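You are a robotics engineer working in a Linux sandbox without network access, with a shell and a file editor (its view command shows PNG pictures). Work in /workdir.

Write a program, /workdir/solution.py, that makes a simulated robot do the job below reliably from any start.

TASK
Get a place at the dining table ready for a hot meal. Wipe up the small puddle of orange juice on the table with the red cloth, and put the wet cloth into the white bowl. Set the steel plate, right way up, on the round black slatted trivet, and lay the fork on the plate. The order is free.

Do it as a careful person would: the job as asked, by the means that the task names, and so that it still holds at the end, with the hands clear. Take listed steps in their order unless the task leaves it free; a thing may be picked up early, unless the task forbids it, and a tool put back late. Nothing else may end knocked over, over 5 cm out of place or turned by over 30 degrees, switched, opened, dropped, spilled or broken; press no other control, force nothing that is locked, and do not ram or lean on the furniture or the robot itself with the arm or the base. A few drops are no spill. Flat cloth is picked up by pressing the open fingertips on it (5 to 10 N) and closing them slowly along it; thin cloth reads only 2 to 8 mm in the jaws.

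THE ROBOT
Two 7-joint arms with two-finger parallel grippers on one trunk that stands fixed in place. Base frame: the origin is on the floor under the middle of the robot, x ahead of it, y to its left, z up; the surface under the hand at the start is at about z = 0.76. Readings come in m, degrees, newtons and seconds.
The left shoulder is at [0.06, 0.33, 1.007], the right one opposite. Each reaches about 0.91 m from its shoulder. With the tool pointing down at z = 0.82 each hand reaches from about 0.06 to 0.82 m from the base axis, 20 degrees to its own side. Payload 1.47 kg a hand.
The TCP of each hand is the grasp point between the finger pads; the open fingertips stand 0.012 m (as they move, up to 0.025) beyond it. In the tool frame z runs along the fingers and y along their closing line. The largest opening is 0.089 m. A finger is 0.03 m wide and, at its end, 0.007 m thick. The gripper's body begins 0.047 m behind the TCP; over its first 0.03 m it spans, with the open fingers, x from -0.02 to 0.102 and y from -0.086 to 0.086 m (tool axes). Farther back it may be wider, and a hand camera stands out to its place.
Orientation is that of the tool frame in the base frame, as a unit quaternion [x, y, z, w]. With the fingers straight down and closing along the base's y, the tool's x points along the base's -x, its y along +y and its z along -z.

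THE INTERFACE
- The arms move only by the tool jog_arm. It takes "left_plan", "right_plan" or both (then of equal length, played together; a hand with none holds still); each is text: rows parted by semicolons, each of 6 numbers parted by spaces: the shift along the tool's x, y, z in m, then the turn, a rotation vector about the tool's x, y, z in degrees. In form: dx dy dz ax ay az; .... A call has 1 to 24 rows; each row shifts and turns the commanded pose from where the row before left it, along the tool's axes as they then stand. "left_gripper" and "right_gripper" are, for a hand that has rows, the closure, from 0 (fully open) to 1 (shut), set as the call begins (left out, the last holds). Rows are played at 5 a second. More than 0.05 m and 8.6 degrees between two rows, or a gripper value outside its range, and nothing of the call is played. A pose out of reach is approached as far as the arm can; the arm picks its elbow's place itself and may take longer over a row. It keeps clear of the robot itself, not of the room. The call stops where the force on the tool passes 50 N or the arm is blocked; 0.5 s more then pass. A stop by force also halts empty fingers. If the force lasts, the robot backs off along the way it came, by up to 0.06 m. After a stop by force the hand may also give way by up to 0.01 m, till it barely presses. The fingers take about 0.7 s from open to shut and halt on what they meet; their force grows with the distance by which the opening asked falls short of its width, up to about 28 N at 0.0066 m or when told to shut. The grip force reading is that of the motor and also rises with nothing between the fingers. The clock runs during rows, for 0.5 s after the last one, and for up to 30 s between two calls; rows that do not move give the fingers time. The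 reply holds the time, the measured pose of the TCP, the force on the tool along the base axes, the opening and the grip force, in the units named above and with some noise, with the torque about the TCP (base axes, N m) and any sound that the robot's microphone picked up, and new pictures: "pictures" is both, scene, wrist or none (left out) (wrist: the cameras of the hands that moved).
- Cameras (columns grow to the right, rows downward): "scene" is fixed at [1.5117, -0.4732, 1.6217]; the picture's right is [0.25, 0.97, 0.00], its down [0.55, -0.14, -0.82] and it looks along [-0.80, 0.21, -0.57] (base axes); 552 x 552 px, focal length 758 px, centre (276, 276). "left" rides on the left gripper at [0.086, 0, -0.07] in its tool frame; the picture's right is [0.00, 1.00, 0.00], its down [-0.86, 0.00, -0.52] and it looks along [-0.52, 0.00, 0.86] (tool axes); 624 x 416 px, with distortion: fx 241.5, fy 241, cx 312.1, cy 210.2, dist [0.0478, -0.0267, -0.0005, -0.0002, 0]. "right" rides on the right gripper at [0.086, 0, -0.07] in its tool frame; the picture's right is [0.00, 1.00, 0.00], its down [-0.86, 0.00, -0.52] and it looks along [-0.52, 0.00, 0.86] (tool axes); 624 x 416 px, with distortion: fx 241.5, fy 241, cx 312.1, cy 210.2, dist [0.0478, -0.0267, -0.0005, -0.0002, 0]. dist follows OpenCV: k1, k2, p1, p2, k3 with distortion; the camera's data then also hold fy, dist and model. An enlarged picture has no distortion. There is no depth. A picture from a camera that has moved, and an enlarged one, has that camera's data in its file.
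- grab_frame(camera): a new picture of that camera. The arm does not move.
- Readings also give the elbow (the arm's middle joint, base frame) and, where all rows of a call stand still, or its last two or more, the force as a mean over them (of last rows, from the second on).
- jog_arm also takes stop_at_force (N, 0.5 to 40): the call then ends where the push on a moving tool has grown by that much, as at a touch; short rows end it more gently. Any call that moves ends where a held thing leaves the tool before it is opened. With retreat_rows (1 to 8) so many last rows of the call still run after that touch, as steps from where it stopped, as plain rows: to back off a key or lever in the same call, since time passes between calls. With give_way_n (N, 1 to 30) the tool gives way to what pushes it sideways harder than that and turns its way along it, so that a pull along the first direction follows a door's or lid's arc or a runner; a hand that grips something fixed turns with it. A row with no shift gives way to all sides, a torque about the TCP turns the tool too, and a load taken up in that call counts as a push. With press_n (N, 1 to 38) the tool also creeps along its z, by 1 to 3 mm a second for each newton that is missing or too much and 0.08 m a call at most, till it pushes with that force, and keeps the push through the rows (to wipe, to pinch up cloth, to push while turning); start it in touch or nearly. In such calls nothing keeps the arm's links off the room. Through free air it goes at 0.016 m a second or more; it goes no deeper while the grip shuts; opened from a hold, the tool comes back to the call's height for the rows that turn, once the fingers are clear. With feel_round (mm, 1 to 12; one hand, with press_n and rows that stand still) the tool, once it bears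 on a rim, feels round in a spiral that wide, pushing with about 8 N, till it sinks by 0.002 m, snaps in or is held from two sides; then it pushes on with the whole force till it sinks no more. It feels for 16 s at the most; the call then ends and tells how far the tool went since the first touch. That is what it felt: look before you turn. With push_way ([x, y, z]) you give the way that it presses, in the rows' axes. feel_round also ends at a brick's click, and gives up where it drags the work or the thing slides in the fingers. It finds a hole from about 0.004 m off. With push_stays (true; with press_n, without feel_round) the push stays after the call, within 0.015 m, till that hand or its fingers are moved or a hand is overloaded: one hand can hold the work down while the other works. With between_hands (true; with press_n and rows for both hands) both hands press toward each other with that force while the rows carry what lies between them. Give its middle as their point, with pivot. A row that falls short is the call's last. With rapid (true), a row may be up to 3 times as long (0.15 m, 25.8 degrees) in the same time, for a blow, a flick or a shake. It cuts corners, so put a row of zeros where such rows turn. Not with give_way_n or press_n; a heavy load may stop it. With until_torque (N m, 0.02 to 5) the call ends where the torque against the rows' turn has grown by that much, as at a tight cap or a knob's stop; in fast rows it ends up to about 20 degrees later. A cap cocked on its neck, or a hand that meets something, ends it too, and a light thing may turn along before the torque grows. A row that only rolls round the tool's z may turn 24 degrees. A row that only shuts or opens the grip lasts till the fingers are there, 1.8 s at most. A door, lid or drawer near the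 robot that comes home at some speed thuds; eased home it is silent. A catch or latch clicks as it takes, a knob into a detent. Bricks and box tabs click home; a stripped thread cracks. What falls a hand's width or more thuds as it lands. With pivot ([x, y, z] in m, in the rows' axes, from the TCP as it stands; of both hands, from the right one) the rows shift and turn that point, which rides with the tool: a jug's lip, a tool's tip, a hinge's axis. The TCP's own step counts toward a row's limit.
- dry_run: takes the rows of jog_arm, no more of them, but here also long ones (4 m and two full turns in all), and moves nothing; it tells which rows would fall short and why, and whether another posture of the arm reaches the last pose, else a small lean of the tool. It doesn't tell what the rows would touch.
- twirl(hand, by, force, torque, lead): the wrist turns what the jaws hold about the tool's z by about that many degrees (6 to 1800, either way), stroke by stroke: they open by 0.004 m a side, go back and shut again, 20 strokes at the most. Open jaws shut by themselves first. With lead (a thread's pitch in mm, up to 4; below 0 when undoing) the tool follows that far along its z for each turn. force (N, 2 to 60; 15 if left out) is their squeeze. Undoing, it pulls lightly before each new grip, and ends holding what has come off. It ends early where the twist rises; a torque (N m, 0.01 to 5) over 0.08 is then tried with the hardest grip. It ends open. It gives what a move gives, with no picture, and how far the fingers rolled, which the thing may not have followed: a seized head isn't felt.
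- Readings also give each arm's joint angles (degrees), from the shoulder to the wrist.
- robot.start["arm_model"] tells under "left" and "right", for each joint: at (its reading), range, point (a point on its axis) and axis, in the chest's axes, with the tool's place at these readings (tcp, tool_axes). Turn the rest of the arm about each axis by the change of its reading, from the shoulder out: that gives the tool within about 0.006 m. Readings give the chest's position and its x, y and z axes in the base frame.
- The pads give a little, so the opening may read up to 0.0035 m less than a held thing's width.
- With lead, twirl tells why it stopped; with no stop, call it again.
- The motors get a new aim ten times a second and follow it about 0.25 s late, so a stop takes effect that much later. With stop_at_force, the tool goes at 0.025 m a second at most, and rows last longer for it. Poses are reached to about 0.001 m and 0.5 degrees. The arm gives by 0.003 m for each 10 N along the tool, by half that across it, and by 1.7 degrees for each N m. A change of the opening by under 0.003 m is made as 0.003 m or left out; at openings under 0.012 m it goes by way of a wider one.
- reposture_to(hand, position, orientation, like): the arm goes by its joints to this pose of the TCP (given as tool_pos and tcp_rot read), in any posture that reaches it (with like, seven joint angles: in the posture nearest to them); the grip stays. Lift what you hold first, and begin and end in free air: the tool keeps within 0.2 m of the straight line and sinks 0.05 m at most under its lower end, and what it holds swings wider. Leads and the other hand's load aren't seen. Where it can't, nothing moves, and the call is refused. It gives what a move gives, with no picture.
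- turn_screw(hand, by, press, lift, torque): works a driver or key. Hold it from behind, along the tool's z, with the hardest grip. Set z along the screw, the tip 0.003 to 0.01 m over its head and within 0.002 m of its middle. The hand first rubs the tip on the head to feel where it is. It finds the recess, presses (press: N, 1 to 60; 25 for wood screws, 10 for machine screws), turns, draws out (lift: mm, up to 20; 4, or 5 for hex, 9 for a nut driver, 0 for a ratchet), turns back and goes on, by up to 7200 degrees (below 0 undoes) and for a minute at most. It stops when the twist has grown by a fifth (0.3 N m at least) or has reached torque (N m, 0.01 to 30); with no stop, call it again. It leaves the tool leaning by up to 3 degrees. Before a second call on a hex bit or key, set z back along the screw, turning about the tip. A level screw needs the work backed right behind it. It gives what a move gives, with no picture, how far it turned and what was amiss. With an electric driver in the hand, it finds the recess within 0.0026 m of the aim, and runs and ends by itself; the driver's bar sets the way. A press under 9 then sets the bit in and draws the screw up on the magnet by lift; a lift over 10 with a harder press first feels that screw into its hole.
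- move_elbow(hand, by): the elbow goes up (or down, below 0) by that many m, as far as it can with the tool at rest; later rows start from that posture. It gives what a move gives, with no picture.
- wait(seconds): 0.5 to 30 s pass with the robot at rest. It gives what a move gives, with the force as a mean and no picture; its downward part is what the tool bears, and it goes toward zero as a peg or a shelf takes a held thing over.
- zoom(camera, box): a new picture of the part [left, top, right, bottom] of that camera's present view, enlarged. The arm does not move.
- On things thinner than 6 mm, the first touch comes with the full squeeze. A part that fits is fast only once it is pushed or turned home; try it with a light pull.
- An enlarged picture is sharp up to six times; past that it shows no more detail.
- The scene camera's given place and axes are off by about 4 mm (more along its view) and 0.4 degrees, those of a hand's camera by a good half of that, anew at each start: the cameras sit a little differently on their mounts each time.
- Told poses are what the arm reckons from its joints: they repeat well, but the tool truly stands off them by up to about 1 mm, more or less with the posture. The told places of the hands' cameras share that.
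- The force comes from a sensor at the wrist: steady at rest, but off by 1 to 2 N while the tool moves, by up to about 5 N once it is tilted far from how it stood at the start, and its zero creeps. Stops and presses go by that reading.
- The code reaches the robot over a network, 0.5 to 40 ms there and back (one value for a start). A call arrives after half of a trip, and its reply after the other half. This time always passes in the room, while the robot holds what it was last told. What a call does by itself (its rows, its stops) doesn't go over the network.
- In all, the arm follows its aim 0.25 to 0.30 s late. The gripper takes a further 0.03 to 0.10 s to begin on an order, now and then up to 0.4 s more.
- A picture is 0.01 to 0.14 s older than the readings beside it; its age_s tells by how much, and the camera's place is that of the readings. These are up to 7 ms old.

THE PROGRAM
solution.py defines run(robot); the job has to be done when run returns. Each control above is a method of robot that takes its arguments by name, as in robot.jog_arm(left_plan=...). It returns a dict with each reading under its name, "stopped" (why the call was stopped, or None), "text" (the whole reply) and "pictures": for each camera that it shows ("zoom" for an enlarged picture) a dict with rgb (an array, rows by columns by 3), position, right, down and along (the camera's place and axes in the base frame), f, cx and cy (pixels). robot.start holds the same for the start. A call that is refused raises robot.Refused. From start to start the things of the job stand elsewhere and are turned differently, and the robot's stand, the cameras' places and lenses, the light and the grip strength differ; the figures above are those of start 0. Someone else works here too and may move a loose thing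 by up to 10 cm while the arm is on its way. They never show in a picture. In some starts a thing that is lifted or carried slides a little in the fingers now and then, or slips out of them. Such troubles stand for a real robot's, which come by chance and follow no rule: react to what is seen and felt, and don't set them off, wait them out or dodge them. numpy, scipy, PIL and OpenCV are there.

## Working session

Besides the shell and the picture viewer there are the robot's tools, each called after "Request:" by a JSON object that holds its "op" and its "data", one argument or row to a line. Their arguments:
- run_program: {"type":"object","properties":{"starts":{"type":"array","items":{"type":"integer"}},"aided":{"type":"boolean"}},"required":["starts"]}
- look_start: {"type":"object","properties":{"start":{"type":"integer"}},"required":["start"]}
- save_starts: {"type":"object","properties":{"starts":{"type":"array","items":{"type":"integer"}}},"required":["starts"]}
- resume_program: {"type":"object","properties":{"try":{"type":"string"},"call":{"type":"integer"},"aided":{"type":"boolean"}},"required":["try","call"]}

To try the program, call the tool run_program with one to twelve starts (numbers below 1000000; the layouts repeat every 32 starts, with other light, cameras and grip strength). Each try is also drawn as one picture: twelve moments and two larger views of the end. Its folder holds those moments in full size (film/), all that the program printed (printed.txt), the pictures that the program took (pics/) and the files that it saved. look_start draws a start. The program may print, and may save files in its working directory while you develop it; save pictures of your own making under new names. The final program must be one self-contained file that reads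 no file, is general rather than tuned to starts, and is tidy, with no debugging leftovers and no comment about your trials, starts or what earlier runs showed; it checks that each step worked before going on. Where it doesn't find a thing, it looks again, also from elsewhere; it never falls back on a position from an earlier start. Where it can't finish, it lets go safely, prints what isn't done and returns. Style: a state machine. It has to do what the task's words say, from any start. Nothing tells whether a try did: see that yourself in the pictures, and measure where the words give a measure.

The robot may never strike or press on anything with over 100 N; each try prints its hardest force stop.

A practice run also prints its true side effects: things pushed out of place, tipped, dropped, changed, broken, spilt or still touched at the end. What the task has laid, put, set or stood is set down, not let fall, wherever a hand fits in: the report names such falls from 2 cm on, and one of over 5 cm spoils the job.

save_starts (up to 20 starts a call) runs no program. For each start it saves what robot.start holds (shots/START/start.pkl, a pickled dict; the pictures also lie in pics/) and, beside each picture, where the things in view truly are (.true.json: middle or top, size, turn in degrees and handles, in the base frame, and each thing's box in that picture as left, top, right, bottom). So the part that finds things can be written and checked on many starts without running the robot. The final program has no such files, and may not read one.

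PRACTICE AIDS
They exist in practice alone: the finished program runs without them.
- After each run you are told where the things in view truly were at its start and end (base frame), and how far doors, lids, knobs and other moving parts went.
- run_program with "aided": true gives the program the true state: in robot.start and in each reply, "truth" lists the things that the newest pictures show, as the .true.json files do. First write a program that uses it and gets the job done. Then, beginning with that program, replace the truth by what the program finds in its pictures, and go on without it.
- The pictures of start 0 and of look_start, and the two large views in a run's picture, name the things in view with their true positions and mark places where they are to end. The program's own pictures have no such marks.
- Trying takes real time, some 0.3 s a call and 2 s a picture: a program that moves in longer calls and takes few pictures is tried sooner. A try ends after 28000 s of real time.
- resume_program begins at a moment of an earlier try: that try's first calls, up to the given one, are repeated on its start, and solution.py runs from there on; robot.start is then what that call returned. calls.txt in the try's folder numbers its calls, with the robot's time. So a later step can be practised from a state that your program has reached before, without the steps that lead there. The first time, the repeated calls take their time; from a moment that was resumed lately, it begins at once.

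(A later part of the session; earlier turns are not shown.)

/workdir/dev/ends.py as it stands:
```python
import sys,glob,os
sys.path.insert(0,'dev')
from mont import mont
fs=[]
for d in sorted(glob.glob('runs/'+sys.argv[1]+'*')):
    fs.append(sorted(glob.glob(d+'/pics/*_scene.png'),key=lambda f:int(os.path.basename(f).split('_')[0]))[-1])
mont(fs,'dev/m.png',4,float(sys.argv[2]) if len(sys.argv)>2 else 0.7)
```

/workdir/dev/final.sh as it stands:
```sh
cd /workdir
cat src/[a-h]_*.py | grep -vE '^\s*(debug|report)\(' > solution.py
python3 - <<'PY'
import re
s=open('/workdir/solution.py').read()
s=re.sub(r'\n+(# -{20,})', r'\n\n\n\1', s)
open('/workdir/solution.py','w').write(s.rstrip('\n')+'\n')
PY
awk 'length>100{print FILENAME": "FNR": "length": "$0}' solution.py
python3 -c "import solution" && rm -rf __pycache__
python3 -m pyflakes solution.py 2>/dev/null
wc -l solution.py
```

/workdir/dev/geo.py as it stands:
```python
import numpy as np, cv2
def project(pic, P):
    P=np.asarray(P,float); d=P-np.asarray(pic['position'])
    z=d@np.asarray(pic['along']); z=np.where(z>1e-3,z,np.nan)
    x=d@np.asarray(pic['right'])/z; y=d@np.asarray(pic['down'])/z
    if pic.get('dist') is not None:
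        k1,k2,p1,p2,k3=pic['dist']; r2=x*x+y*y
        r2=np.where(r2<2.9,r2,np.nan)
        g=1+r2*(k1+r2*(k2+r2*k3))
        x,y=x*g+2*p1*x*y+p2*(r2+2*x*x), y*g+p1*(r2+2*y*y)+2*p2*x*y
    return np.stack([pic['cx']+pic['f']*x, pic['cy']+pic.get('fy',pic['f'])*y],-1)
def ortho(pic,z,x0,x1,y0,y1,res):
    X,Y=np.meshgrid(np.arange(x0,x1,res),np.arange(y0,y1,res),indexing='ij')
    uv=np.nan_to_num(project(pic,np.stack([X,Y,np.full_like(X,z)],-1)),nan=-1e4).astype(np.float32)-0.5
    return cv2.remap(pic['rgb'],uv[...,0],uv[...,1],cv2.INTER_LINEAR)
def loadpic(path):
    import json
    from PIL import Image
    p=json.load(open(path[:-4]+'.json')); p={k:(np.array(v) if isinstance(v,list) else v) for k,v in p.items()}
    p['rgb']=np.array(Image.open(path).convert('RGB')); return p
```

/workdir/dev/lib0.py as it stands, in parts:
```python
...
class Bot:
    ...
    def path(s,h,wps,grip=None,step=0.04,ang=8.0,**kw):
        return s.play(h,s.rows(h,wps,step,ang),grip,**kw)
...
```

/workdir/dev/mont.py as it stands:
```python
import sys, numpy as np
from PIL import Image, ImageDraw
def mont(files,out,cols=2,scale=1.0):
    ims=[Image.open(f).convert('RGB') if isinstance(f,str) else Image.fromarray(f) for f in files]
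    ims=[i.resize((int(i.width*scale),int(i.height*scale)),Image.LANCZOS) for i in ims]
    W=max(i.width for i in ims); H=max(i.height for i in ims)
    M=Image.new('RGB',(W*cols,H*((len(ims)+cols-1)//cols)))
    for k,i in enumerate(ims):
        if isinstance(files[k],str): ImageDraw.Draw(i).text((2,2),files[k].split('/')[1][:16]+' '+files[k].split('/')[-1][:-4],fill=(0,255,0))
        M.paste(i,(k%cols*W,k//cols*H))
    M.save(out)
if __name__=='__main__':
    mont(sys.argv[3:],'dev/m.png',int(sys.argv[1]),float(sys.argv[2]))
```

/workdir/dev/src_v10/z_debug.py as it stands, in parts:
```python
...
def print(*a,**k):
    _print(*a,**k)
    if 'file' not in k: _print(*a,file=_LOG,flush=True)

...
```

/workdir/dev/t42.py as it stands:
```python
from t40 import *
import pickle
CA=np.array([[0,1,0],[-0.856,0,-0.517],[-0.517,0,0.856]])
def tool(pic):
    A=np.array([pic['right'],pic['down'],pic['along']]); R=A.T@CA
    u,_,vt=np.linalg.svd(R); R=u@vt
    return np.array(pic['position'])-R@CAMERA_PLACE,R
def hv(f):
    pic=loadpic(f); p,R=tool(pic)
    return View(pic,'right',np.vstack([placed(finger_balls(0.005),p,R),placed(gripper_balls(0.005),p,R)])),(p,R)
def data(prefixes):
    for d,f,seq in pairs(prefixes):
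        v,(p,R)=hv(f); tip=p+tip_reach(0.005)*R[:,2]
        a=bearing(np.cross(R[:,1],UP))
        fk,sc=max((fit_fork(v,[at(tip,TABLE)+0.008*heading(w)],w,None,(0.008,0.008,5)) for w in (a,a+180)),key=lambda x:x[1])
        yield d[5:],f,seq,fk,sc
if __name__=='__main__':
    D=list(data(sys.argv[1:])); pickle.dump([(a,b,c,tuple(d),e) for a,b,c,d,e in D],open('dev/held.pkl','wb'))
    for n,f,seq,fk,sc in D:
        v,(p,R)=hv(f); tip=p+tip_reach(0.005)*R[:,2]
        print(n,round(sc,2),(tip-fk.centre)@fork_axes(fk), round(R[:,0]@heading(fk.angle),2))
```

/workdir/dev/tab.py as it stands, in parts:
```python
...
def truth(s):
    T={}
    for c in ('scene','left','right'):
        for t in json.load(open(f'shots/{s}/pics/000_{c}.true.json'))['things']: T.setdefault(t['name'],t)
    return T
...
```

```bash
cd /workdir && cat src/d_fork.py && sed -n 1,140p src/b_vision.py
```

```text
# ---------------------------------------------------------------- finding the fork

# The point under its middle, where its tines point, how far they point upward, and how far
# it is rolled onto its side.
Fork = namedtuple("Fork", "centre angle pitch roll")


def find_sticks(view):
    """The centres of straight, narrow things on the bare table about as long as the fork."""
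    fine, grid = Grid(*WORK_AREA, 0.0015), Grid(*WORK_AREA, 0.003)
    rgb, seen = view.from_above(fine, TABLE + 0.006)
    ground = cv2.medianBlur(np.clip(rgb * 180, 0, 255).astype(np.uint8), 37) / 180.0
    contrast = np.abs(rgb - ground).max(axis=-1) / (ground.mean(axis=-1) + 0.05)
    usable = seen & is_table(ground)
    odd = usable * np.clip((contrast - 0.04) / 0.10, 0, 1)
    odd, usable = (cv2.resize(m.astype(np.float32), grid.shape[::-1], interpolation=cv2.INTER_AREA)
                   for m in (odd, usable))
    clutter = np.maximum(odd, 0.5 * (1 - usable))
    x, y = (np.indices((91, 91)) - 45) * grid.cell
    score = np.zeros(grid.shape)
    for c, s, _ in map(heading, range(0, 180, 5)):
        along, across = np.abs(c * x + s * y), np.abs(c * y - s * x)
        body = (along < FORK_HALF) * np.clip((0.0065 - across) / 0.003, 0, 1)
        halo = (along < 0.125) & (across < 0.030) & ((across > 0.018) | (along > 0.105))
        score = np.maximum(score, summed(odd, body / body.sum())
                           - summed(clutter, halo / halo.sum()))
    found = []
    while score.max() > 0.35 and len(found) < 3:
        found.append(at(grid.place(np.unravel_index(np.argmax(score), grid.shape)), TABLE))
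        score[grid.distance(found[-1]) < 0.1] = 0
    return found


def fork_bend(along):
    """How far the fork's face stands above the level that it lies on."""
    return np.interp(along, (-FORK_HALF, 0.015, 0.045, 0.065, FORK_HALF),
                     (0.004, 0.009, 0.003, 0.006, 0.020))


def fork_rest(poses, plate):
    """The height and slope at which forks (x, y, angle) come to rest on the table and plate."""
    along = np.linspace(-FORK_HALF, FORK_HALF, 20)
    flat = np.full(len(poses), TABLE), np.zeros(len(poses))
    if plate is None:
        return flat
    middles = (poses[:, :2] - plate[:2]) @ (1, 1j)
    radii = np.abs(middles[:, None] + along * np.exp(1j * np.radians(poses[:, 2:])))
    dish = plate[2] - np.interp(radii, (PLATE_FOOT, 0.097), (0.023, 0.0))
    props = np.where(radii < PLATE.radius, dish, TABLE) - fork_bend(along) + 0.004
    slopes = (props[:, 10:, None] - props[:, None, :10]) / (along[10:, None] - along[:10])
    heights = (props[:, None, :10] - slopes * along[:10]).reshape(len(poses), -1)
    bearing_pair = np.arange(len(poses)), heights.argmax(axis=1)
    propped = heights[bearing_pair], slopes.reshape(len(poses), -1)[bearing_pair]
    return np.where(radii.min(axis=1) < PLATE.radius - 0.015, propped, flat)


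def fork_axes(fork):
    return turn(UP, fork.angle) @ turn((0, -1, 0), fork.pitch)


def fork_shape(roll):
    """The outline of a fork that is rolled this far onto its side: along, across and up."""
    along = np.r_[np.linspace(FORK_HALF, 0.004 - FORK_HALF, 24), -FORK_HALF]
    width = np.interp(along, (-FORK_HALF, -0.092, -0.04, 0.012, 0.020, 0.040),
                      (0.002, 0.0055, 0.0045, 0.0025, 0.004, 0.011))
    along, across = np.r_[along, along[::-1]], np.r_[width, -width[::-1]]
    section = (across + 1j * (fork_bend(along) - 0.008)) * np.exp(1j * np.radians(roll))
    return along, section.real, 0.008 + section.imag


def fork_outlines(poses, plate, roll):
    """The outlines of forks (x, y, angle) at rest."""
    (along, across, up), (height, slope) = fork_shape(roll), fork_rest(poses, plate)
    side = (along + 1j * up) * np.exp(1j * np.arctan(slope))[:, None]
    top = (side.real + 1j * across) * np.exp(1j * np.radians(poses[:, 2:]))
    centres = np.column_stack([poses[:, :2], height])
    return centres[:, None] + np.dstack([top.real, top.imag, side.imag])


def find_tines(view, near, reach):
    """The places near a point where evenly spaced tines show best, each with their direction."""
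    grid = Grid.around(near, reach, 0.0005)
    rgb, seen = view.from_above(grid, near[2])
    level, middle, found = np.log(rgb.mean(axis=-1) + 0.1), (grid.shape[0] / 2,) * 2, []
    for angle in range(0, 180, 6):
        back = cv2.getRotationMatrix2D(middle, angle - 90, 1.0)
        flags = cv2.INTER_LINEAR | cv2.WARP_INVERSE_MAP
        image, usable = (cv2.warpAffine(m, back, grid.shape, flags=flags)
                         for m in (level, seen.astype(np.float32)))
        image = (cv2.GaussianBlur(image, (0, 0), 1.5, sigmaY=1.2)
                 - cv2.GaussianBlur(image, (0, 0), 1.5, sigmaY=5))
        image *= usable / np.sqrt(cv2.blur(image ** 2, (1, 14)) + 0.03 ** 2)
        clarity = np.zeros_like(image)
        for pitch in range(12, 16):
            before, after = np.roll(image, pitch, axis=0), np.roll(image, -pitch, axis=0)
            alike = np.minimum(cv2.blur(image * before, (1, 2 * pitch)),
                               cv2.blur(after * before, (1, 2 * pitch)))
            clarity = np.maximum(clarity, cv2.blur(alike, (40, 1)))
        _, best, _, pixel = cv2.minMaxLoc(clarity)
        found.append((best, at(grid.place((back @ (*pixel, 1))[::-1]), near[2]), angle))
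    peaks = []
    for clarity, place, angle in sorted(found, key=lambda peak: -peak[0]):
        if clarity > 0.4 and all(gap(place, other) > 0.03 for other, _ in peaks):
            peaks.append((place, angle))
    return peaks[:3]


def fit_fork(view, places, angle, plate, spread=(0.02, 0.02, 10), roll=0):
    """The fork that fits best within `spread` of these places and this angle, and its score."""
    view = view.blind_to(view.hidden_pixels(places[0]))
    trials = np.vstack([scattered(np.r_[p[:2], angle], np.array(spread), 3000) for p in places])
    pose, score = fit_outline(view, lambda poses: fork_outlines(poses, plate, roll),
                              trials, np.array([0.002, 0.002, 1.0]))
    (height,), (slope,) = fork_rest(pose[None], plate)
    seen = view.sees(fork_outlines(pose[None], plate, roll)).mean()
    return (Fork(at(pose, height), pose[2], np.degrees(np.arctan(slope)), roll),
            score * min(1.0, seen / 0.7))


def find_fork(view, near, reach, plate):
    """The fork within `reach` of a point in an enlarged view, told by its tines; or None."""
    by_plate = plate is not None and gap(near, plate) < PLATE.radius + FORK_HALF + reach
    levels = TABLE + np.array((0.01, 0.035, 0.06) if by_plate else (0.01,))
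    for place, angle in find_tines(view, at(near, levels.mean()), reach + FORK_HALF):
        ray = place - view.position
        tines = place + np.outer(levels - place[2], ray / ray[2])
        ways = [angle + flip + error for flip in (0, 180) for error in (0, -18, 18)]
        rough, _ = max((fit_fork(view, tines - 0.072 * heading(way), way, plate)
                        for way in ways), key=lambda fit: fit[1])
        fork, score = fit_fork(view, [rough.centre], rough.angle, plate)
        debug("fit", view.camera, fork.centre, fork.angle, fork.pitch, score, 1)
        if score > 0.38:
            return fork
    return None


def find_fork_on_side(view, near, plate):
    """A fork on its side, where its tines hide each other, right at a point; or None."""
    fork, score = max((fit_fork(view, [near] * 6, 0.0, plate, (0.03, 0.03, 180), roll)
                       for roll in (95, -95)), key=lambda fit: fit[1])
    debug("on side", view.camera, fork.centre, fork.angle, fork.pitch, score)
    return fork if score > 0.4 else None


def fork_lies_elsewhere(view, fork, most_tip=0):
    """Whether the widths seen along a fork's line show that it has slid along it or tipped."""
    axes, cell = fork_axes(fork), 0.0005
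    rows, columns = np.arange(-0.2, 0.2, cell), np.arange(-0.02, 0.02, cell)
    points = fork.centre + rows[:, None, None] * axes[:, 0] + columns[:, None] * axes[:, 1]
    level = ndimage.gaussian_filter(np.log(view.sample(points).mean(axis=-1) + 0.1), (3, 1))
    edges = np.abs(np.gradient(level, axis=1)) > 0.045
    inside = (edges.cumsum(axis=1) > 0) & (edges[:, ::-1].cumsum(axis=1) > 0)[:, ::-1]
    before_fingers = view.project(points[:, 0])[:, 1] < 0.6 * len(view.rgb)
    seen = view.sees(points[:, ::8]).all(axis=1) & before_fingers
    left, right = np.split(np.column_stack(fork_shape(fork.roll)), 2)
    eye, widths = (view.position - fork.centre) @ axes, np.abs(right[:, 1] - left[::-1, 1])

    def misfit(slide, tip):
        side = (right[:, 0] + slide + 1j * right[:, 2]) * np.exp(1j * np.radians(tip))
        gain = eye[2] / np.maximum(eye[2] - side.imag, 0.02)
        places = np.maximum.accumulate(eye[0] + gain * (side.real - eye[0]))
        expected = np.interp(rows, places, gain * widths + 0.002, 0, 0)
        return cell * np.minimum(np.abs(expected - cell * inside.sum(axis=1)), 0.005)[seen].sum()

    def least_misfit(slide, tip):
        return min(starmap(misfit, product(np.arange(-slide, slide, 0.0025),
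                                           range(-tip, tip + 1, 5))))

    near, anywhere = least_misfit(0.015, min(5, most_tip)), least_misfit(0.11, most_tip)
    debug("seat", near * 1e6, anywhere * 1e6, seen.sum())
    return near - anywhere > 12e-6

# ---------------------------------------------------------------- pictures

class View:
    """A picture with its camera's data and the parts of the robot that may hide things."""

    def __init__(self, picture, camera, robot_balls, correction=np.eye(3)):
        self.data, self.camera = picture, camera
        self.balls, self.discs, self.covered = robot_balls, [], False
        self.position = np.array(picture["position"], float)
        self.axes = np.array([picture["right"], picture["down"], picture["along"]]) @ correction
        self.rgb = np.asarray(picture["rgb"])[..., :3].astype(np.float32)
        points = Grid(*WORK_AREA, 0.008).points(TABLE)
        colours = self.sample(points)[self.sees(points)]
        if len(colours) < 30:
            colours = self.rgb.reshape(-1, 3)
        level = colours.min(axis=1)
        white = np.median(colours[level >= np.percentile(level, 60)], axis=0)
        self.rgb /= white + 1e-3
        self.trust = 0.4 if white.min() > 250 else 1.0      # overexposure hides pale things

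    def project(self, points):
        """Pixel coordinates; points behind or far beside the camera come out negative."""
        c = self.data
        local = (np.asarray(points, float) - self.position) @ self.axes.T
        depth = np.maximum(local[..., 2], 1e-6)
        x, y = local[..., 0] / depth, local[..., 1] / depth
        outside = x * x + y * y > 2.6
        x, y = np.where(outside, 0.0, x), np.where(outside, 0.0, y)
        if c.get("dist") is not None:
            k1, k2, p1, p2, k3 = c["dist"]
            r2 = x * x + y * y
            gain = 1 + r2 * (k1 + r2 * (k2 + r2 * k3))
            x, y = (x * gain + 2 * p1 * x * y + p2 * (r2 + 2 * x * x),
                    y * gain + 2 * p2 * x * y + p1 * (r2 + 2 * y * y))
        pixels = np.stack([c["cx"] + c["f"] * x, c["cy"] + c.get("fy", c["f"]) * y], axis=-1)
        return np.where(outside[..., None], -100.0, pixels)

    def behind_robot(self, points):
        rays = np.asarray(points, float) - self.position
        lengths = np.linalg.norm(rays, axis=-1)
        hidden = np.zeros(lengths.shape, bool)
        for ball in self.balls:
            to_ball = ball[:3] - self.position
            tangent = to_ball @ to_ball - (1.08 * ball[3]) ** 2
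            if tangent > 0:
                along = rays @ to_ball / lengths
                hidden |= (along > np.sqrt(tangent)) & (along < lengths)
        return hidden

    def sees(self, points):
        """Which points lie in the picture, with no part of the robot in front of them."""
        pixels, rays = self.project(points), np.asarray(points, float) - self.position
        size = np.array(self.rgb.shape[1::-1])
        seen = ((pixels > 2) & (pixels < size - 2)).all(axis=-1) & ~self.behind_robot(points)
        for centre, radius in self.discs:
            crossing = self.position + rays * (centre[2] - self.position[2]) / rays[..., 2:]
            seen &= np.linalg.norm(crossing - centre, axis=-1) > radius
        return seen

    def past(self, centre, radius):
        """The same view, minding that a level disc hides what is behind it."""
        view = copy.copy(self)
        view.discs = self.discs + [(centre, radius)]
        return view

    def blind_to(self, pixels):
        """The same view, with no edges on or near a mask of its pixels."""
        view = copy.copy(self)
        view.covered = ndimage.maximum_filter(pixels, size=13)[..., None]
        return view

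    def hidden_pixels(self, point):
        """Where in the picture the robot hides what is as far off as a point."""
        c, size = self.data, self.rgb.shape[:2]
        rows, columns = np.indices(size)[:, 2::4, 2::4]
        rays = np.dstack([columns - c["cx"], rows - c["cy"], np.full(rows.shape, c["f"])])
        hidden = self.behind_robot(self.position + self.pixel_size(point) * rays @ self.axes)
        return cv2.resize(hidden.astype(np.uint8), size[::-1]) > 0

    def sample(self, points, blur=0.0):
        """Colours at a 2-D array of points, scaled so that the table top is about 1."""
        rgb = cv2.GaussianBlur(self.rgb, (0, 0), blur) if blur > 0.5 else self.rgb
        pixels = (self.project(points) - 0.5).astype(np.float32)
        return cv2.remap(rgb, pixels[..., 0], pixels[..., 1], cv2.INTER_LINEAR,
                         borderMode=cv2.BORDER_REPLICATE)

    def edges(self, blur):
        """The picture's slopes of brightness, as two channels."""
        level = cv2.GaussianBlur(np.log(self.rgb.mean(axis=-1) + 0.1), (0, 0), blur)
        return np.where(self.covered, 0, np.dstack(np.gradient(level)[::-1]) * blur)

    def pixel_size(self, point):
        return float(np.linalg.norm(point - self.position)) / self.data["f"]

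    def from_above(self, grid, z):
        """The picture laid out on a level plane: its colours, and which cells are seen."""
        points = grid.points(z)
        middle = points[grid.shape[0] // 2, grid.shape[1] // 2]
        rgb = self.sample(points, 0.4 * grid.cell / self.pixel_size(middle))
        coarse = self.sees(points[::3, ::3]).astype(np.uint8)
        seen = cv2.resize(coarse, grid.shape[::-1], interpolation=cv2.INTER_NEAREST)
        return rgb, cv2.erode(seen, np.ones((3, 3), np.uint8)) > 0


class Grid:
    """Square cells over a part of the table; rows run along x and columns along y."""

    def __init__(self, low, high, cell):
        self.low, self.cell = np.array(low, float), cell
        self.shape = tuple(int(n) for n in np.ceil((np.array(high) - self.low) / cell))

    @classmethod
    def around(cls, point, reach, cell):
        return cls(np.array(point[:2]) - reach, np.array(point[:2]) + reach, cell)

    def place(self, cells):
        return self.low + np.asarray(cells) * self.cell

    def cells(self, points):
        cells = np.round((np.asarray(points)[:, :2] - self.low) / self.cell).astype(int)
        return np.clip(cells, 0, np.array(self.shape) - 1)

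    def mask(self, points):
        mask = np.zeros(self.shape, bool)
        mask[tuple(self.cells(points).T)] = True
        return mask

    def points(self, z):
        xy = self.place(np.moveaxis(np.indices(self.shape), 0, -1))
        return np.dstack([xy, np.full(self.shape, z)])

    def distance(self, point):
        return np.linalg.norm(self.points(0.0)[..., :2] - point[:2], axis=-1)

    def disc(self, radius):
        n = 2 * max(1, int(round(radius / self.cell))) + 1
        return cv2.getStructuringElement(cv2.MORPH_ELLIPSE, (n, n))

    def grow(self, mask, by):
```

```bash
cd /workdir && python3 dev/ends.py 052 && cat runs/053_start413/printed.txt | head -40; ls runs/053_start413 runs/052_start413; cat dev/t59.py dev/t60.py
```

```text
   0.0 s  begin
   7.4 s  survey
   7.4 s  take_plate
  25.6 s  set_plate
  38.2 s  survey
  44.4 s  take_fork
  68.2 s  lay_fork
  82.8 s  survey
  87.4 s  take_cloth
 110.7 s  wipe
 129.2 s  stow_cloth
 140.0 s  survey
 151.1 s  finish
The place is ready.
runs/052_start413:
calls.txt
film
film.png
pics
printed.txt
solution.py

runs/053_start413:
balls.pkl
calls.txt
film
film.png
log.txt
pics
printed.txt
solution.py
from t42 import *
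for d in sys.argv[1:]:
    fs=sorted(glob.glob('runs/'+d+'/pics/*.png'),key=lambda f:int(os.path.basename(f).split('_')[0]))
    num=[int(os.path.basename(f).split('_')[0]) for f in fs]; cam=[os.path.basename(f)[:-4].split('_')[1] for f in fs]
    t=truth(int(d.split('start')[1])%32); c=at(t['fork']['centre'],TABLE); print(d,c,round(t['fork']['yaw']))
    for i in range(2,len(fs)-1):
        if cam[i]=='zoom' and cam[i-1] in('left','right') and num[i-2]<num[i-1]-1 and cam[i+1] in('left','right'):
            pic=loadpic(fs[i-1]); p,R=tool(pic); v=View(loadpic(fs[i]),'right',np.vstack([placed(finger_balls(0.015),p,R),placed(gripper_balls(0.015),p,R)]))
            fk=find_fork(v,c,0.1,None)
            if fk is None: print('   ',num[i],None); continue
            pic=loadpic(fs[i+1]); p,R=tool(pic); v=View(pic,'right',np.vstack([placed(finger_balls(0.035),p,R),placed(gripper_balls(0.035),p,R)]))
            h,s=fit_fork(v,[fk.centre],fk.angle,None)
            print('   ',num[i],cam[i+1],fk.centre,round(fk.angle),'hover',h.centre,round(h.angle),round(s,2),'tool z in fork axes',fork_axes(fk).T@R[:,2],'at',(p-fk.centre)@fork_axes(fk))
from t42 import *
d=load(29); K=Kinematics(d,'left'); print(K.shoulder)
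pic=loadpic('runs/052_start413/pics/116_left.png'); p,R=tool(pic)
for dz in (0,-0.045,-0.07,-0.075):
    q=K.posture(p+dz*UP,R); sw,lean=np.degrees([-q[0],q[1]]); dip=np.degrees(np.arctan2(np.sin(q[1])*np.cos(q[0]),np.cos(q[1])))
    print(p+dz*UP,np.degrees(q).round(),'dip',dip.round(1),'swing',sw.round(1),'elbow',K.forward(q)[2][3])
```

View /workdir/dev/m.png

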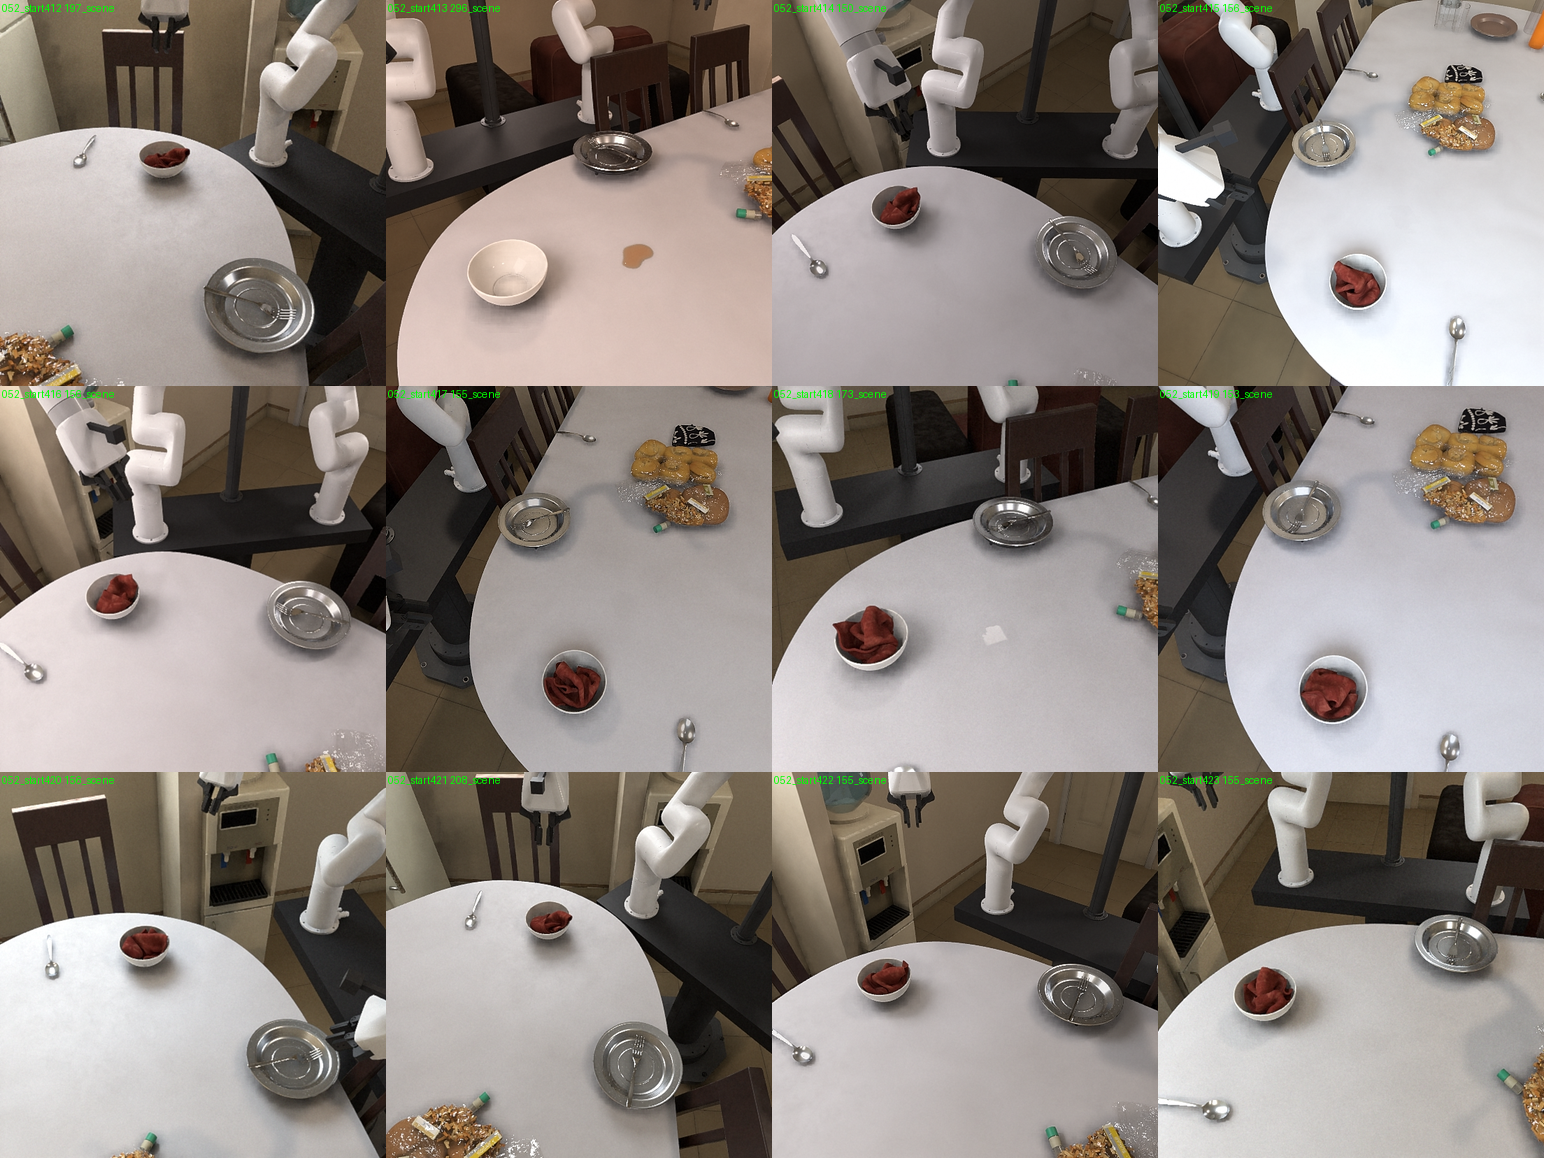

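```bash
cd /workdir && sh dev/final.sh; grep -l "plan_drag\|plan_fork" dev/t*.py; cat dev/t42.py; cat dev/tab.py | head -30; nproc
```

```text
1827 solution.py
dev/t14.py
dev/t24.py
dev/t5.py
from t40 import *
import pickle
CA=np.array([[0,1,0],[-0.856,0,-0.517],[-0.517,0,0.856]])
def tool(pic):
    A=np.array([pic['right'],pic['down'],pic['along']]); R=A.T@CA
    u,_,vt=np.linalg.svd(R); R=u@vt
    return np.array(pic['position'])-R@CAMERA_PLACE,R
def hv(f):
    pic=loadpic(f); p,R=tool(pic)
    return View(pic,'right',np.vstack([placed(finger_balls(0.005),p,R),placed(gripper_balls(0.005),p,R)])),(p,R)
def data(prefixes):
    for d,f,seq in pairs(prefixes):
        v,(p,R)=hv(f); tip=p+tip_reach(0.005)*R[:,2]
        a=bearing(np.cross(R[:,1],UP))
        fk,sc=max((fit_fork(v,[at(tip,TABLE)+0.008*heading(w)],w,None,(0.008,0.008,5)) for w in (a,a+180)),key=lambda x:x[1])
        yield d[5:],f,seq,fk,sc
if __name__=='__main__':
    D=list(data(sys.argv[1:])); pickle.dump([(a,b,c,tuple(d),e) for a,b,c,d,e in D],open('dev/held.pkl','wb'))
    for n,f,seq,fk,sc in D:
        v,(p,R)=hv(f); tip=p+tip_reach(0.005)*R[:,2]
        print(n,round(sc,2),(tip-fk.centre)@fork_axes(fk), round(R[:,0]@heading(fk.angle),2))
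import pickle, json, numpy as np
def load(s): return pickle.load(open(f'shots/{s}/start.pkl','rb'))
def truth(s):
    T={}
    for c in ('scene','left','right'):
        for t in json.load(open(f'shots/{s}/pics/000_{c}.true.json'))['things']: T.setdefault(t['name'],t)
    return T
if __name__=='__main__':
  for s in range(32):
    T=truth(s); d=load(s)
    o=f'{s:2d} '
    for n in ('red cloth','cereal bowl','steel plate','trivet','fork'):
        t=T.get(n)
        if t is None: o+=f'{n}:none '; continue
        o+=f"{n[:2]}{np.round(t['centre'][:2],2).tolist()}"
        if n=='red cloth': o+=f" top{t['top_z']:.3f} op{t['lies_open']} "
        elif n=='fork': o+=f" y{t['yaw']:.0f} t{t['tilt']} {t['size']} {t['foot_top_z']}"
        else: o+=f" {t['size'][0]},{t['size'][2]} t{t['tilt']} "
    print(o, set(T)-{'red cloth','cereal bowl','steel plate','trivet','fork'})
  for s in range(32):
    d=load(s); print(s,d['left_tool_pos'],d['right_tool_pos'],d['left_tcp_rot'],np.round(d['pictures']['scene']['position'],2),d['pictures']['scene']['f'],d['chest position'])
2
```

```bash
cd /workdir && cat dev/t24.py; echo ------; cat dev/t14.py; echo -----; cat dev/t40.py; cat dev/t5.py | head -40
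```

```text
from t23 import *
def one(s):
    rig,sc=scene_of(s); o=f'{s:3d} {np.round(sc.fork.centre[:2],2)} {sc.fork.angle:4.0f} '
    base=sc.fork; sc.plate=at(sc.trivet,0.803); res=[]
    for a in [None,*range(0,360,45)]:
        f=base if a is None else base._replace(centre=base.centre+0.1*heading(a))
        sc.fork=base
        if a is not None and not free(sc,'fork',f.centre,f.angle): o+='-- '; continue
        sc.fork=f
        c,plan=plan_fork(sc); d=min(gap(h.model.shoulder,f.centre) for h in rig.hands.values())
        if c>AWKWARD and d>FAR:
            try:
                h,poses=plan_drag(sc); sc.fork=f._replace(centre=f.centre+poses[2][0]-poses[1][0])
                o+=f'DRAG({h.side[0]},{np.degrees(np.arccos(-poses[0][1][2,2])):.0f},then {plan_fork(sc)[0]:.1f}) '
            except StepFailed: o+='DRAGFAIL '
        elif plan is None: o+='FAIL '
        else: o+=f'{plan[0].side[0]}{c:.1f}'+(f'{plan[1][:3]}'.replace(' ','') if c>5 else '')+' '
    return o
if __name__=='__main__':
    with Pool(2) as P: print('\n'.join(P.map(one,[2,17],chunksize=1)))
------
import sys; sys.path.insert(0,'dev')
from t5 import *
def one(s):
    rig,sc=scene_of(s); sc.plate=at(sc.trivet,0.803); f0=sc.fork; o=[]
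    rnd=np.random.default_rng(s)
    for k in range(3):
        for _ in range(50):
            f=f0 if k==0 else f0._replace(centre=f0.centre+rnd.uniform(0.05,0.1)*heading(rnd.uniform(0,360)),angle=f0.angle+rnd.uniform(-20,20))
            line=f.centre+np.linspace(-0.1,0.1,9)[:,None]*heading(f.angle)
            if k==0 or min(d.min() for h,d in sc.obstacles('fork').distances(line))>0.02: break
        sc.fork=f; t0=time.time()
        try: h,hold=plan_fork(sc); r=h.side[0]+str(hold).replace(' ','')
        except StepFailed: r='FAIL'
        o.append(f'{f.centre[:2].round(2)} {f.angle:.0f} {r} {time.time()-t0:.0f}s')
    return f'{s} '+' | '.join(o)
if __name__=='__main__':
    with Pool(2) as P: print('\n'.join(P.map(one,range(32))))
-----
from common import *
from PIL import Image, ImageDraw
import json
def pairs(prefixes):
    for pre in prefixes:
        for d in sorted(glob.glob('runs/'+pre+'*')):
            fs=sorted(glob.glob(d+'/pics/*.png'),key=lambda f:int(os.path.basename(f).split('_')[0]))
            num=[int(os.path.basename(f).split('_')[0]) for f in fs]; cam=[os.path.basename(f)[:-4].split('_')[1] for f in fs]
            for i,f in enumerate(fs[:-4]):
                if cam[i] in('right','left') and num[i+1]>num[i]+1 and num[i-1]<num[i]-1:
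                    j=json.load(open(f[:-4]+'.json'))
                    if j['position'][2]<0.90 and cam[i+1:i+4]==['right','left','scene'] and num[i+1]-num[i]<=4:
                        seq=[]; k=i+1
                        while cam[k:k+3]==['right','left','scene'] and cam[k+3]!='zoom' and (not seq or num[k]-num[k-1]<=3):
                            seq.append(fs[k+(cam[i]=='left')]); k+=3
                        yield d,f,seq
if __name__=='__main__':
    ims=[]
    for d,f,seq in pairs(sys.argv[1:]):
        row=[]
        for g in (f,seq[0],seq[-1]):
            im=Image.open(g).convert('RGB').crop((262,40,362,300)); row.append(np.array(im))
        im=Image.fromarray(np.hstack(row)); ImageDraw.Draw(im).text((2,2),d[5:]+' '+os.path.basename(f)[:-4],fill=(0,255,0)); ims.append(np.array(im))
    mont(ims,'dev/m.png',4,1.3)
from common import *
import sys
from multiprocessing import Pool
class FakeRobot:
    Refused=KeyError
    def __init__(s,d): s.start=d
def scene_of(s,jit=0,seed=0):
    d=load(s); T=truth(s); rig=Rig(FakeRobot(d)); sc=Scene(rig)
    V=list(start_views(d).values())
    sc.plate=at(T['steel plate']['centre'],TABLE+PLATE.height); sc.trivet=at(T['trivet']['centre'],TABLE+TRIVET.height); sc.bowl=at(T['cereal bowl']['centre'],TABLE+BOWL.height)
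    sc.fork=Fork(at(T['fork']['centre'],TABLE),T['fork']['yaw'],0,0)
    g=Grid(*WORK_AREA,0.003); sc.cloth=max(filter(None,(find_cloth(v,g) for v in V)),key=lambda c:c[1]**2*c[0].area)[0]
    sc.spill=sc.puddle=find_puddle(V) or find_juice(V[0],Grid(*WORK_AREA,0.002),0.0005)[0]
    sc.map_table(V)
    return rig,sc
def setq(hand,p,R):
    q=hand.aloft(p,R)[1]; q=hand.follow([(p,R)],q)[-1]
    hand.rig.readings[hand.side+'_joint angles']=np.degrees(q)
def one(s):
    rig,sc=scene_of(s); o=f'{s:3d} '
    def tr(f):
        t0=time.time()
        try: r=f()
        except StepFailed as e: r='FAIL'
        return f'{r} {time.time()-t0:.1f}s | '
    def a():
        h=plan_plate(sc); return h.hand.side[0],h.azimuth-360,h.side,round(float(plate_carry_height(sc)),3)
    o+=tr(a); sc.plate=at(sc.trivet,0.803)
    def b():
        c,(h,hold)=plan_fork(sc); return h.side[0],hold,round(float(c),1)
    o+=tr(b); sc.fork=Fork(sc.plate,0,0,0); h=rig.hands['right']
    def c():
        p,R=plan_cloth(sc,h); hang=0.22
        setq(h,p+hang*UP-0.05*h.outward(p),R)
        w=plan_wipe(sc,h,hang); st=plan_stow(sc,h,hang)
        ln=lambda R:round(np.degrees(np.arccos(-R[2,2])))
        return ln(R),round(gap(p,sc.cloth.centre),3),ln(w[0][1]),round(bearing(w[2][0]-w[1][0])),ln(st[0][1])
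    o+=tr(c)
    return o
if __name__=='__main__':
```

```bash
cd /workdir && grep -l "upper arm" runs/*/printed.txt; cat dev/t23.py | head -30; cat dev/common.py | head -30; python3 - <<'E'
import json,glob,sys
sys.path.insert(0,'dev')
from tab import *
for s in range(32):
    T=truth(s)
    print(s,[ (n,np.round(t['centre'],3).tolist(),t.get('yaw')) for n,t in T.items() if 'chair' in n], np.round(T['trivet']['centre'],3), np.round(T['fork']['centre'][:2],2))
E
```

```text
runs/011_start1/printed.txt
runs/017_start209/printed.txt
runs/017_start211/printed.txt
runs/018_start241/printed.txt
runs/019_start17/printed.txt
runs/022_start17/printed.txt
runs/039_start339/printed.txt
runs/040_start339/printed.txt
runs/045_start345/printed.txt
runs/045_start356/printed.txt
runs/052_start413/printed.txt
from t5 import *
def free(sc,name,xy,ang=0):
    g=sc.grid; sh=sc.shapes()
    if name=='plate': m=g.distance(xy)<PLATE.radius+0.005; on=g.distance(xy)<PLATE_FOOT
    else:
        line=np.linspace(-0.1,0.1,40)[:,None]*heading(ang); m=g.grow(g.mask(at(xy,0)+line),0.015); on=m
    if (on&~sc.top).any() or (m&sc.clutter).any(): return False
    if (m&g.mask(sc.spill.points)).any(): return False
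    return not any((m&k).any() for n,(k,_) in sh.items() if n!=name)
def one(s):
    rig,sc=scene_of(s); rng=np.random.default_rng(s); o=f'{s:3d} '
    base=sc.plate,sc.trivet,sc.bowl,sc.fork
    for mode in ['jit']*2+['plate']*4:
        j=lambda:np.r_[rng.normal(0,0.003,2),0]
        sc.plate,sc.trivet,sc.bowl=(b+j() for b in base[:3]); sc.fork=base[3]._replace(centre=base[3].centre+j())
        if mode=='plate':
            for _ in range(100):
                p=base[0]+rng.uniform(0.04,0.1)*heading(rng.uniform(0,360))
                if free(sc,'plate',p): sc.plate=p; break
            else: o+='(none) '; continue
        try:
            h=plan_plate(sc); o+=f'{h.hand.side[0]}{h.azimuth} '
        except StepFailed:
            o+=f'FAIL{np.round(sc.plate[:2],3)}'
            sc.fork=Fork(at(sc.plate,TABLE+0.004),0,0,0)
            try: h=plan_plate(sc); o+=f'->{h.hand.side[0]}{h.azimuth} '
            except StepFailed: o+='->FAIL '
    return o
if __name__=='__main__':
    with Pool(2) as P: print('\n'.join(P.map(one,range(32))))
import sys, glob, os, time; sys.path.insert(0,'/workdir/dev')
from tab import load, truth
from mont import mont
from geo import loadpic
for f in sorted(glob.glob('/workdir/src/[a-h]*.py')): exec(compile(open(f).read(),f,'exec'))
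def debug(*a): pass
np.set_printoptions(precision=3,suppress=True,linewidth=200)
STARTS=sorted(int(s) for s in os.listdir('/workdir/shots'))
def start_views(d):
    K={h:Kinematics(d,h) for h in SIDES}; V={}
    for cam in ('scene','right','left'):
        B=[]
        for h in SIDES:
            p=np.array(d[h+'_tool_pos']); R=Rot.from_quat(d[h+'_tcp_rot']).as_matrix(); w=d[h+'_gripper_width']
            B+=[placed(finger_balls(w),p,R),placed(gripper_balls(w),p,R),K[h].stand_balls()]
            if h!=cam: B+=[placed(CAMERA_BALLS,p,R),K[h].link_balls(np.radians(d[h+'_joint angles']))]
        V[cam]=View(d['pictures'][cam],cam,np.vstack(B))
    return V
def u8(rgb,seen=None):
    o=np.clip(rgb*190,0,255).astype(np.uint8)
    if seen is not None: o[~seen]=(o[~seen]*0.6+np.array([0,0,100])).astype(np.uint8)
    return o
def run_views(d):
    import pickle
    fs=[f for f in sorted(glob.glob(d+'/pics/*.png'),key=lambda f:int(os.path.basename(f).split('_')[0])) if not os.path.basename(f).startswith('000')]
    B=pickle.load(open(d+'/balls.pkl','rb')) if os.path.exists(d+'/balls.pkl') else [('right',np.zeros((0,4)))]*len(fs)
    return {int(os.path.basename(f).split('_')[0]):(lambda f=f,b=b:View(loadpic(f),*b)) for f,b in zip(fs,B)}
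0 [] [0.523 0.071 0.769] [ 0.62 -0.15]
1 [] [0.37  0.17  0.769] [0.65 0.1 ]
2 [] [0.37  0.17  0.769] [0.77 0.14]
3 [] [0.37  0.17  0.769] [0.67 0.15]
4 [] [0.37  0.17  0.769] [0.59 0.06]
5 [] [0.523 0.071 0.769] [ 0.53 -0.16]
6 [] [0.37  0.12  0.769] [0.62 0.05]
7 [] [0.37  0.22  0.769] [0.57 0.17]
8 [] [0.37  0.17  0.769] [0.67 0.15]
9 [] [0.37  0.17  0.769] [0.76 0.11]
10 [] [0.37  0.22  0.769] [0.57 0.15]
11 [] [0.37  0.22  0.769] [0.59 0.14]
12 [] [0.37  0.17  0.769] [0.73 0.06]
13 [] [0.37  0.17  0.769] [0.58 0.1 ]
14 [] [0.37  0.17  0.769] [0.74 0.1 ]
15 [] [0.37  0.17  0.769] [ 0.6  -0.04]
16 [] [0.523 0.071 0.769] [ 0.66 -0.16]
17 [] [0.37  0.22  0.769] [0.81 0.17]
18 [] [0.523 0.071 0.769] [ 0.57 -0.17]
19 [] [0.37  0.17  0.769] [0.71 0.09]
20 [] [0.37  0.17  0.769] [0.62 0.02]
21 [] [0.523 0.071 0.769] [ 0.61 -0.21]
22 [] [0.37  0.17  0.769] [0.73 0.12]
23 [] [0.37  0.12  0.769] [ 0.6 -0. ]
24 [] [0.37  0.17  0.769] [0.58 0.09]
25 [] [0.37  0.17  0.769] [0.62 0.14]
26 [] [0.37  0.17  0.769] [ 0.63 -0.06]
27 [] [0.37  0.12  0.769] [0.71 0.1 ]
28 [] [0.523 0.071 0.769] [ 0.74 -0.28]
29 [] [0.37  0.17  0.769] [0.72 0.14]
30 [] [0.523 0.071 0.769] [ 0.54 -0.23]
31 [] [0.37  0.12  0.769] [0.78 0.06]
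```

```bash
cd /workdir && for d in 011_start1 017_start209 017_start211 018_start241 019_start17 022_start17 039_start339 040_start339 045_start345 045_start356; do echo "== $d"; grep -o 'SHOULDER_LIMITS = .*' runs/$d/solution.py; f=runs/$d/log.txt; [ -f $f ] || f=runs/$d/printed.txt; grep -B3 -A1 "upper arm" $f | cut -c1-220; done
```

```text
== 011_start1
   . plate [0.358 0.293 0.786] [0.338 0.476 0.777]
   . astride [0.451 0.335 0.795] w0.0299 F[ 0.1  0.1 -0.2] g0.7 m64
   . shut [0.451 0.335 0.791] w0.0136 F[0.8 0.4 2.8] g24.2 m63
          the left arm was stopped in row 7 (left hand): the arm was blocked (upper arm on something outside); the commanded pose is now the measured one
 182.0 s  let_go
--
   . plate [0.365 0.306 0.786] [0.335 0.478 0.777]
   . astride [0.459 0.348 0.795] w0.0299 F[0.  0.  0.3] g0.1 m60
   . shut [0.459 0.348 0.792] w0.0129 F[-0.5 -1.1  2.2] g24.8 m60
          the left arm was stopped in row 7 (left hand): the arm was blocked (upper arm on something outside); the commanded pose is now the measured one
 213.9 s  let_go
== 017_start209
   . fit left [  0.812   0.173   0.76  141.668   0.   ] 0.4452 0.8440
   . fork Fork(centre=array([0.812, 0.173, 0.76 ]), angle=np.float64(141.6683529709369), roll=np.float64(0.0)) left (24, 0, -1)
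   . hover [  0.809   0.169   0.76  144.692   0.   ] 0.5399
          the left arm was stopped in row 2 (left hand): the arm was blocked (upper arm on something outside); the commanded pose is now the measured one
  56.9 s  let_go
--
   . fit left [  0.812   0.173   0.76  141.761   0.   ] 0.4682 0.8514
   . fork Fork(centre=array([0.812, 0.173, 0.76 ]), angle=np.float64(141.7614019343257), roll=np.float64(0.0)) left (24, 0, -1)
   . hover [  0.807   0.169   0.76  143.226   0.   ] 0.5813
          the left arm was stopped in row 3 (left hand): the arm was blocked (upper arm on something outside); the commanded pose is now the measured one
  77.5 s  let_go
--
   . fit left [  0.812   0.174   0.76  141.084   0.   ] 0.4587 0.8682
   . fork Fork(centre=array([0.812, 0.174, 0.76 ]), angle=np.float64(141.08374938817744), roll=np.float64(0.0)) left (24, 0, -1)
   . hover [  0.809   0.168   0.76  144.472   0.   ] 0.5534
          the left arm was stopped in row 2 (left hand): the arm was blocked (upper arm on something outside); the commanded pose is now the measured one
  98.8 s  let_go
--
   . fit left [  0.812   0.173   0.76  141.349   0.   ] 0.4518 0.8410
   . fork Fork(centre=array([0.812, 0.173, 0.76 ]), angle=np.float64(141.3487847352301), roll=np.float64(0.0)) left (24, 0, -1)
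   . hover [  0.809   0.169   0.76  144.929   0.   ] 0.5305
          the left arm was stopped in row 2 (left hand): the arm was blocked (upper arm on something outside); the commanded pose is now the measured one
 118.8 s  let_go
--
   . fit left [  0.812   0.173   0.76  141.284   0.   ] 0.4552 0.8621
   . fork Fork(centre=array([0.812, 0.173, 0.76 ]), angle=np.float64(141.28356794715793), roll=np.float64(0.0)) left (24, 0, -1)
   . hover [  0.81    0.167   0.76  143.921   0.   ] 0.5242
          the left arm was stopped in row 2 (left hand): the arm was blocked (upper arm on something outside); the commanded pose is now the measured one
 136.8 s  let_go
--
   . fit left [  0.812   0.172   0.76  142.5     0.   ] 0.4369 0.8650
   . fork Fork(centre=array([0.812, 0.172, 0.76 ]), angle=np.float64(142.49979486375446), roll=np.float64(0.0)) left (24, 0, -1)
   . hover [  0.809   0.168   0.76  144.793   0.   ] 0.5464
          the left arm was stopped in row 2 (left hand): the arm was blocked (upper arm on something outside); the commanded pose is now the measured one
 155.7 s  let_go
== 017_start211
   . fit left [  0.706   0.09    0.76  177.466   0.   ] 0.4771 0.8115
   . fork Fork(centre=array([0.706, 0.09 , 0.76 ]), angle=np.float64(177.4656968007593), roll=np.float64(0.0)) left (0, 7, -1)
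   . hover [  0.706   0.088   0.76  177.25    0.   ] 0.5647
          the left arm was stopped in row 8 (left hand): the arm was blocked (upper arm on something outside); the commanded pose is now the measured one
  54.9 s  let_go
--
   . fit left [  0.706   0.09    0.76  177.326   0.   ] 0.5016 0.8177
   . fork Fork(centre=array([0.706, 0.09 , 0.76 ]), angle=np.float64(177.3260020992785), roll=np.float64(0.0)) left (0, 7, -1)
   . hover [  0.706   0.09    0.76  175.795   0.   ] 0.5287
          the left arm was stopped in row 8 (left hand): the arm was blocked (upper arm on something outside); the commanded pose is now the measured one
  92.7 s  let_go
== 018_start241
   . shut [0.803 0.168 0.793] w0.0072 F[ 0.3  0.1 -0.5] g27.8 m54 q[ 2. 53. 13.]
   . lifted [0.596 0.193 0.857] w0.0072 F[ 0.4  0.1 -0.8] g28.2 m43 q[-20.  16.  33.]
  66.9 s  lay_fork
          the left arm was stopped in row 3 (left hand): the arm was blocked (upper arm on something outside); the commanded pose is now the measured one
  68.0 s  let_go
== 019_start17
free 0 -1 [-42.2   0.3 -63.1  74.7   0.9  40.4  -0.7]
STOP [-42.   15.8  -1.3  59.1   0.9  40.2  -0.6] stopped (left hand): the arm was blocked (upper arm on something outsi
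STOP [-37.   30.6  -3.7  44.1   2.8  40.7  -1.3] stopped (left hand): the arm was blocked (upper arm on something outsi
STOP [-31.7  44.9  -2.2  35.    1.5  40.   -0.1] stopped (left hand): the arm was blocked (upper arm on something outsi
STOP [-41.   15.   57.3  59.5   2.4  39.7  -1. ] stopped (left hand): the arm was blocked; the commanded pose is now th
STOP [-49.6 -25.   -0.6 100.   -0.8  40.    0.9] stopped (left hand): the arm was blocked (upper arm on something outsi
refused [60. 20.  0. 55.  0. 40.  0.] reposture_to was refused: it found no way there; nothing moved
== 022_start17
STOP [-27.7  47.6  -0.5  35.5   0.4  40.2   0.1] stopped (left hand): the arm was blocked (upper arm on something outsi
STOP [-22.3  52.8   0.4  35.7   0.   39.8  -0.4] stopped (left hand): the arm was blocked (upper arm on something outsi
STOP [-22.3  53.4   0.4  34.   -0.1  41.   -0.4] stopped (left hand): the arm was blocked (upper arm on something outsi
STOP [-15.4  53.5   0.9  36.1  -0.9  39.9   0.1] stopped (left hand): the arm was blocked (upper arm on something outsi
STOP [-5.8 54.3  2.2 34.1 -2.6 41.2  1. ] stopped (left hand): the arm was blocked (upper arm on something outsi
STOP [ 9.8 62.2  0.5 33.3 -0.3 41.3 -0.2] stopped (left hand): the arm was blocked (upper arm on something outsi
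free 25
== 039_start339
SHOULDER_LIMITS = {"right": (85, 175), "left": (54, 38)}
   . rough bowl [ 0.651 -0.284  0.827] 0.5605
   . fit right [0.707 0.083 0.76 ] 174.4246 0.0000 0.5466 1
   . fit left [0.704 0.088 0.76 ] 176.5330 0.0000 0.5669 1
the left arm was stopped in row 3 (left hand): the arm was blocked (upper arm on something outside); the commanded pose is now the measured one
the left arm was stopped in row 2 (left hand): the arm was blocked (upper arm on something outside); the commanded pose is now the measured one
18
== 040_start339
SHOULDER_LIMITS = {"right": (85, 175), "left": (54, 38)}
   . fork Fork(centre=array([0.708, 0.086, 0.76 ]), angle=np.float64(177.43101560147085), pitch=np.float64(0.0), roll=0) left (-0.008, 12, 0, -1)
   . hover Fork(centre=array([0.705, 0.088, 0.76 ]), angle=np.float64(176.70150758156424), pitch=np.float64(0.0), roll=0) 0.6702
   FAULT off7
          the left arm was stopped in row 3 (left hand): the arm was blocked (upper arm on something outside); the commanded pose is now the measured one
  58.6 s  let_go
== 045_start345
SHOULDER_LIMITS = {"right": (85, 175), "left": (54, 38)}
   . lifted [0.603 0.136 0.859] w0.0084 F[ 0.  -0.2 -0.4] g27.7 m71 q[21. 27. -2.]
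   FAULT tip-
   . tipping False
          the left arm was stopped in row 6 (left hand): the arm was blocked (upper arm on something outside); the commanded pose is now the measured one
  71.9 s  let_go
== 045_start356
SHOULDER_LIMITS = {"right": (85, 175), "left": (54, 38)}
   . lifted [0.599 0.063 0.862] w0.0084 F[ 0.  -0.2 -0.5] g21.3 m46 q[25. 41. -1.]
   FAULT tip2
   . tipping False
          the left arm was stopped in row 21 (left hand): the arm was blocked (upper arm on something outside); the commanded pose is now the measured one
  67.6 s  let_go
```

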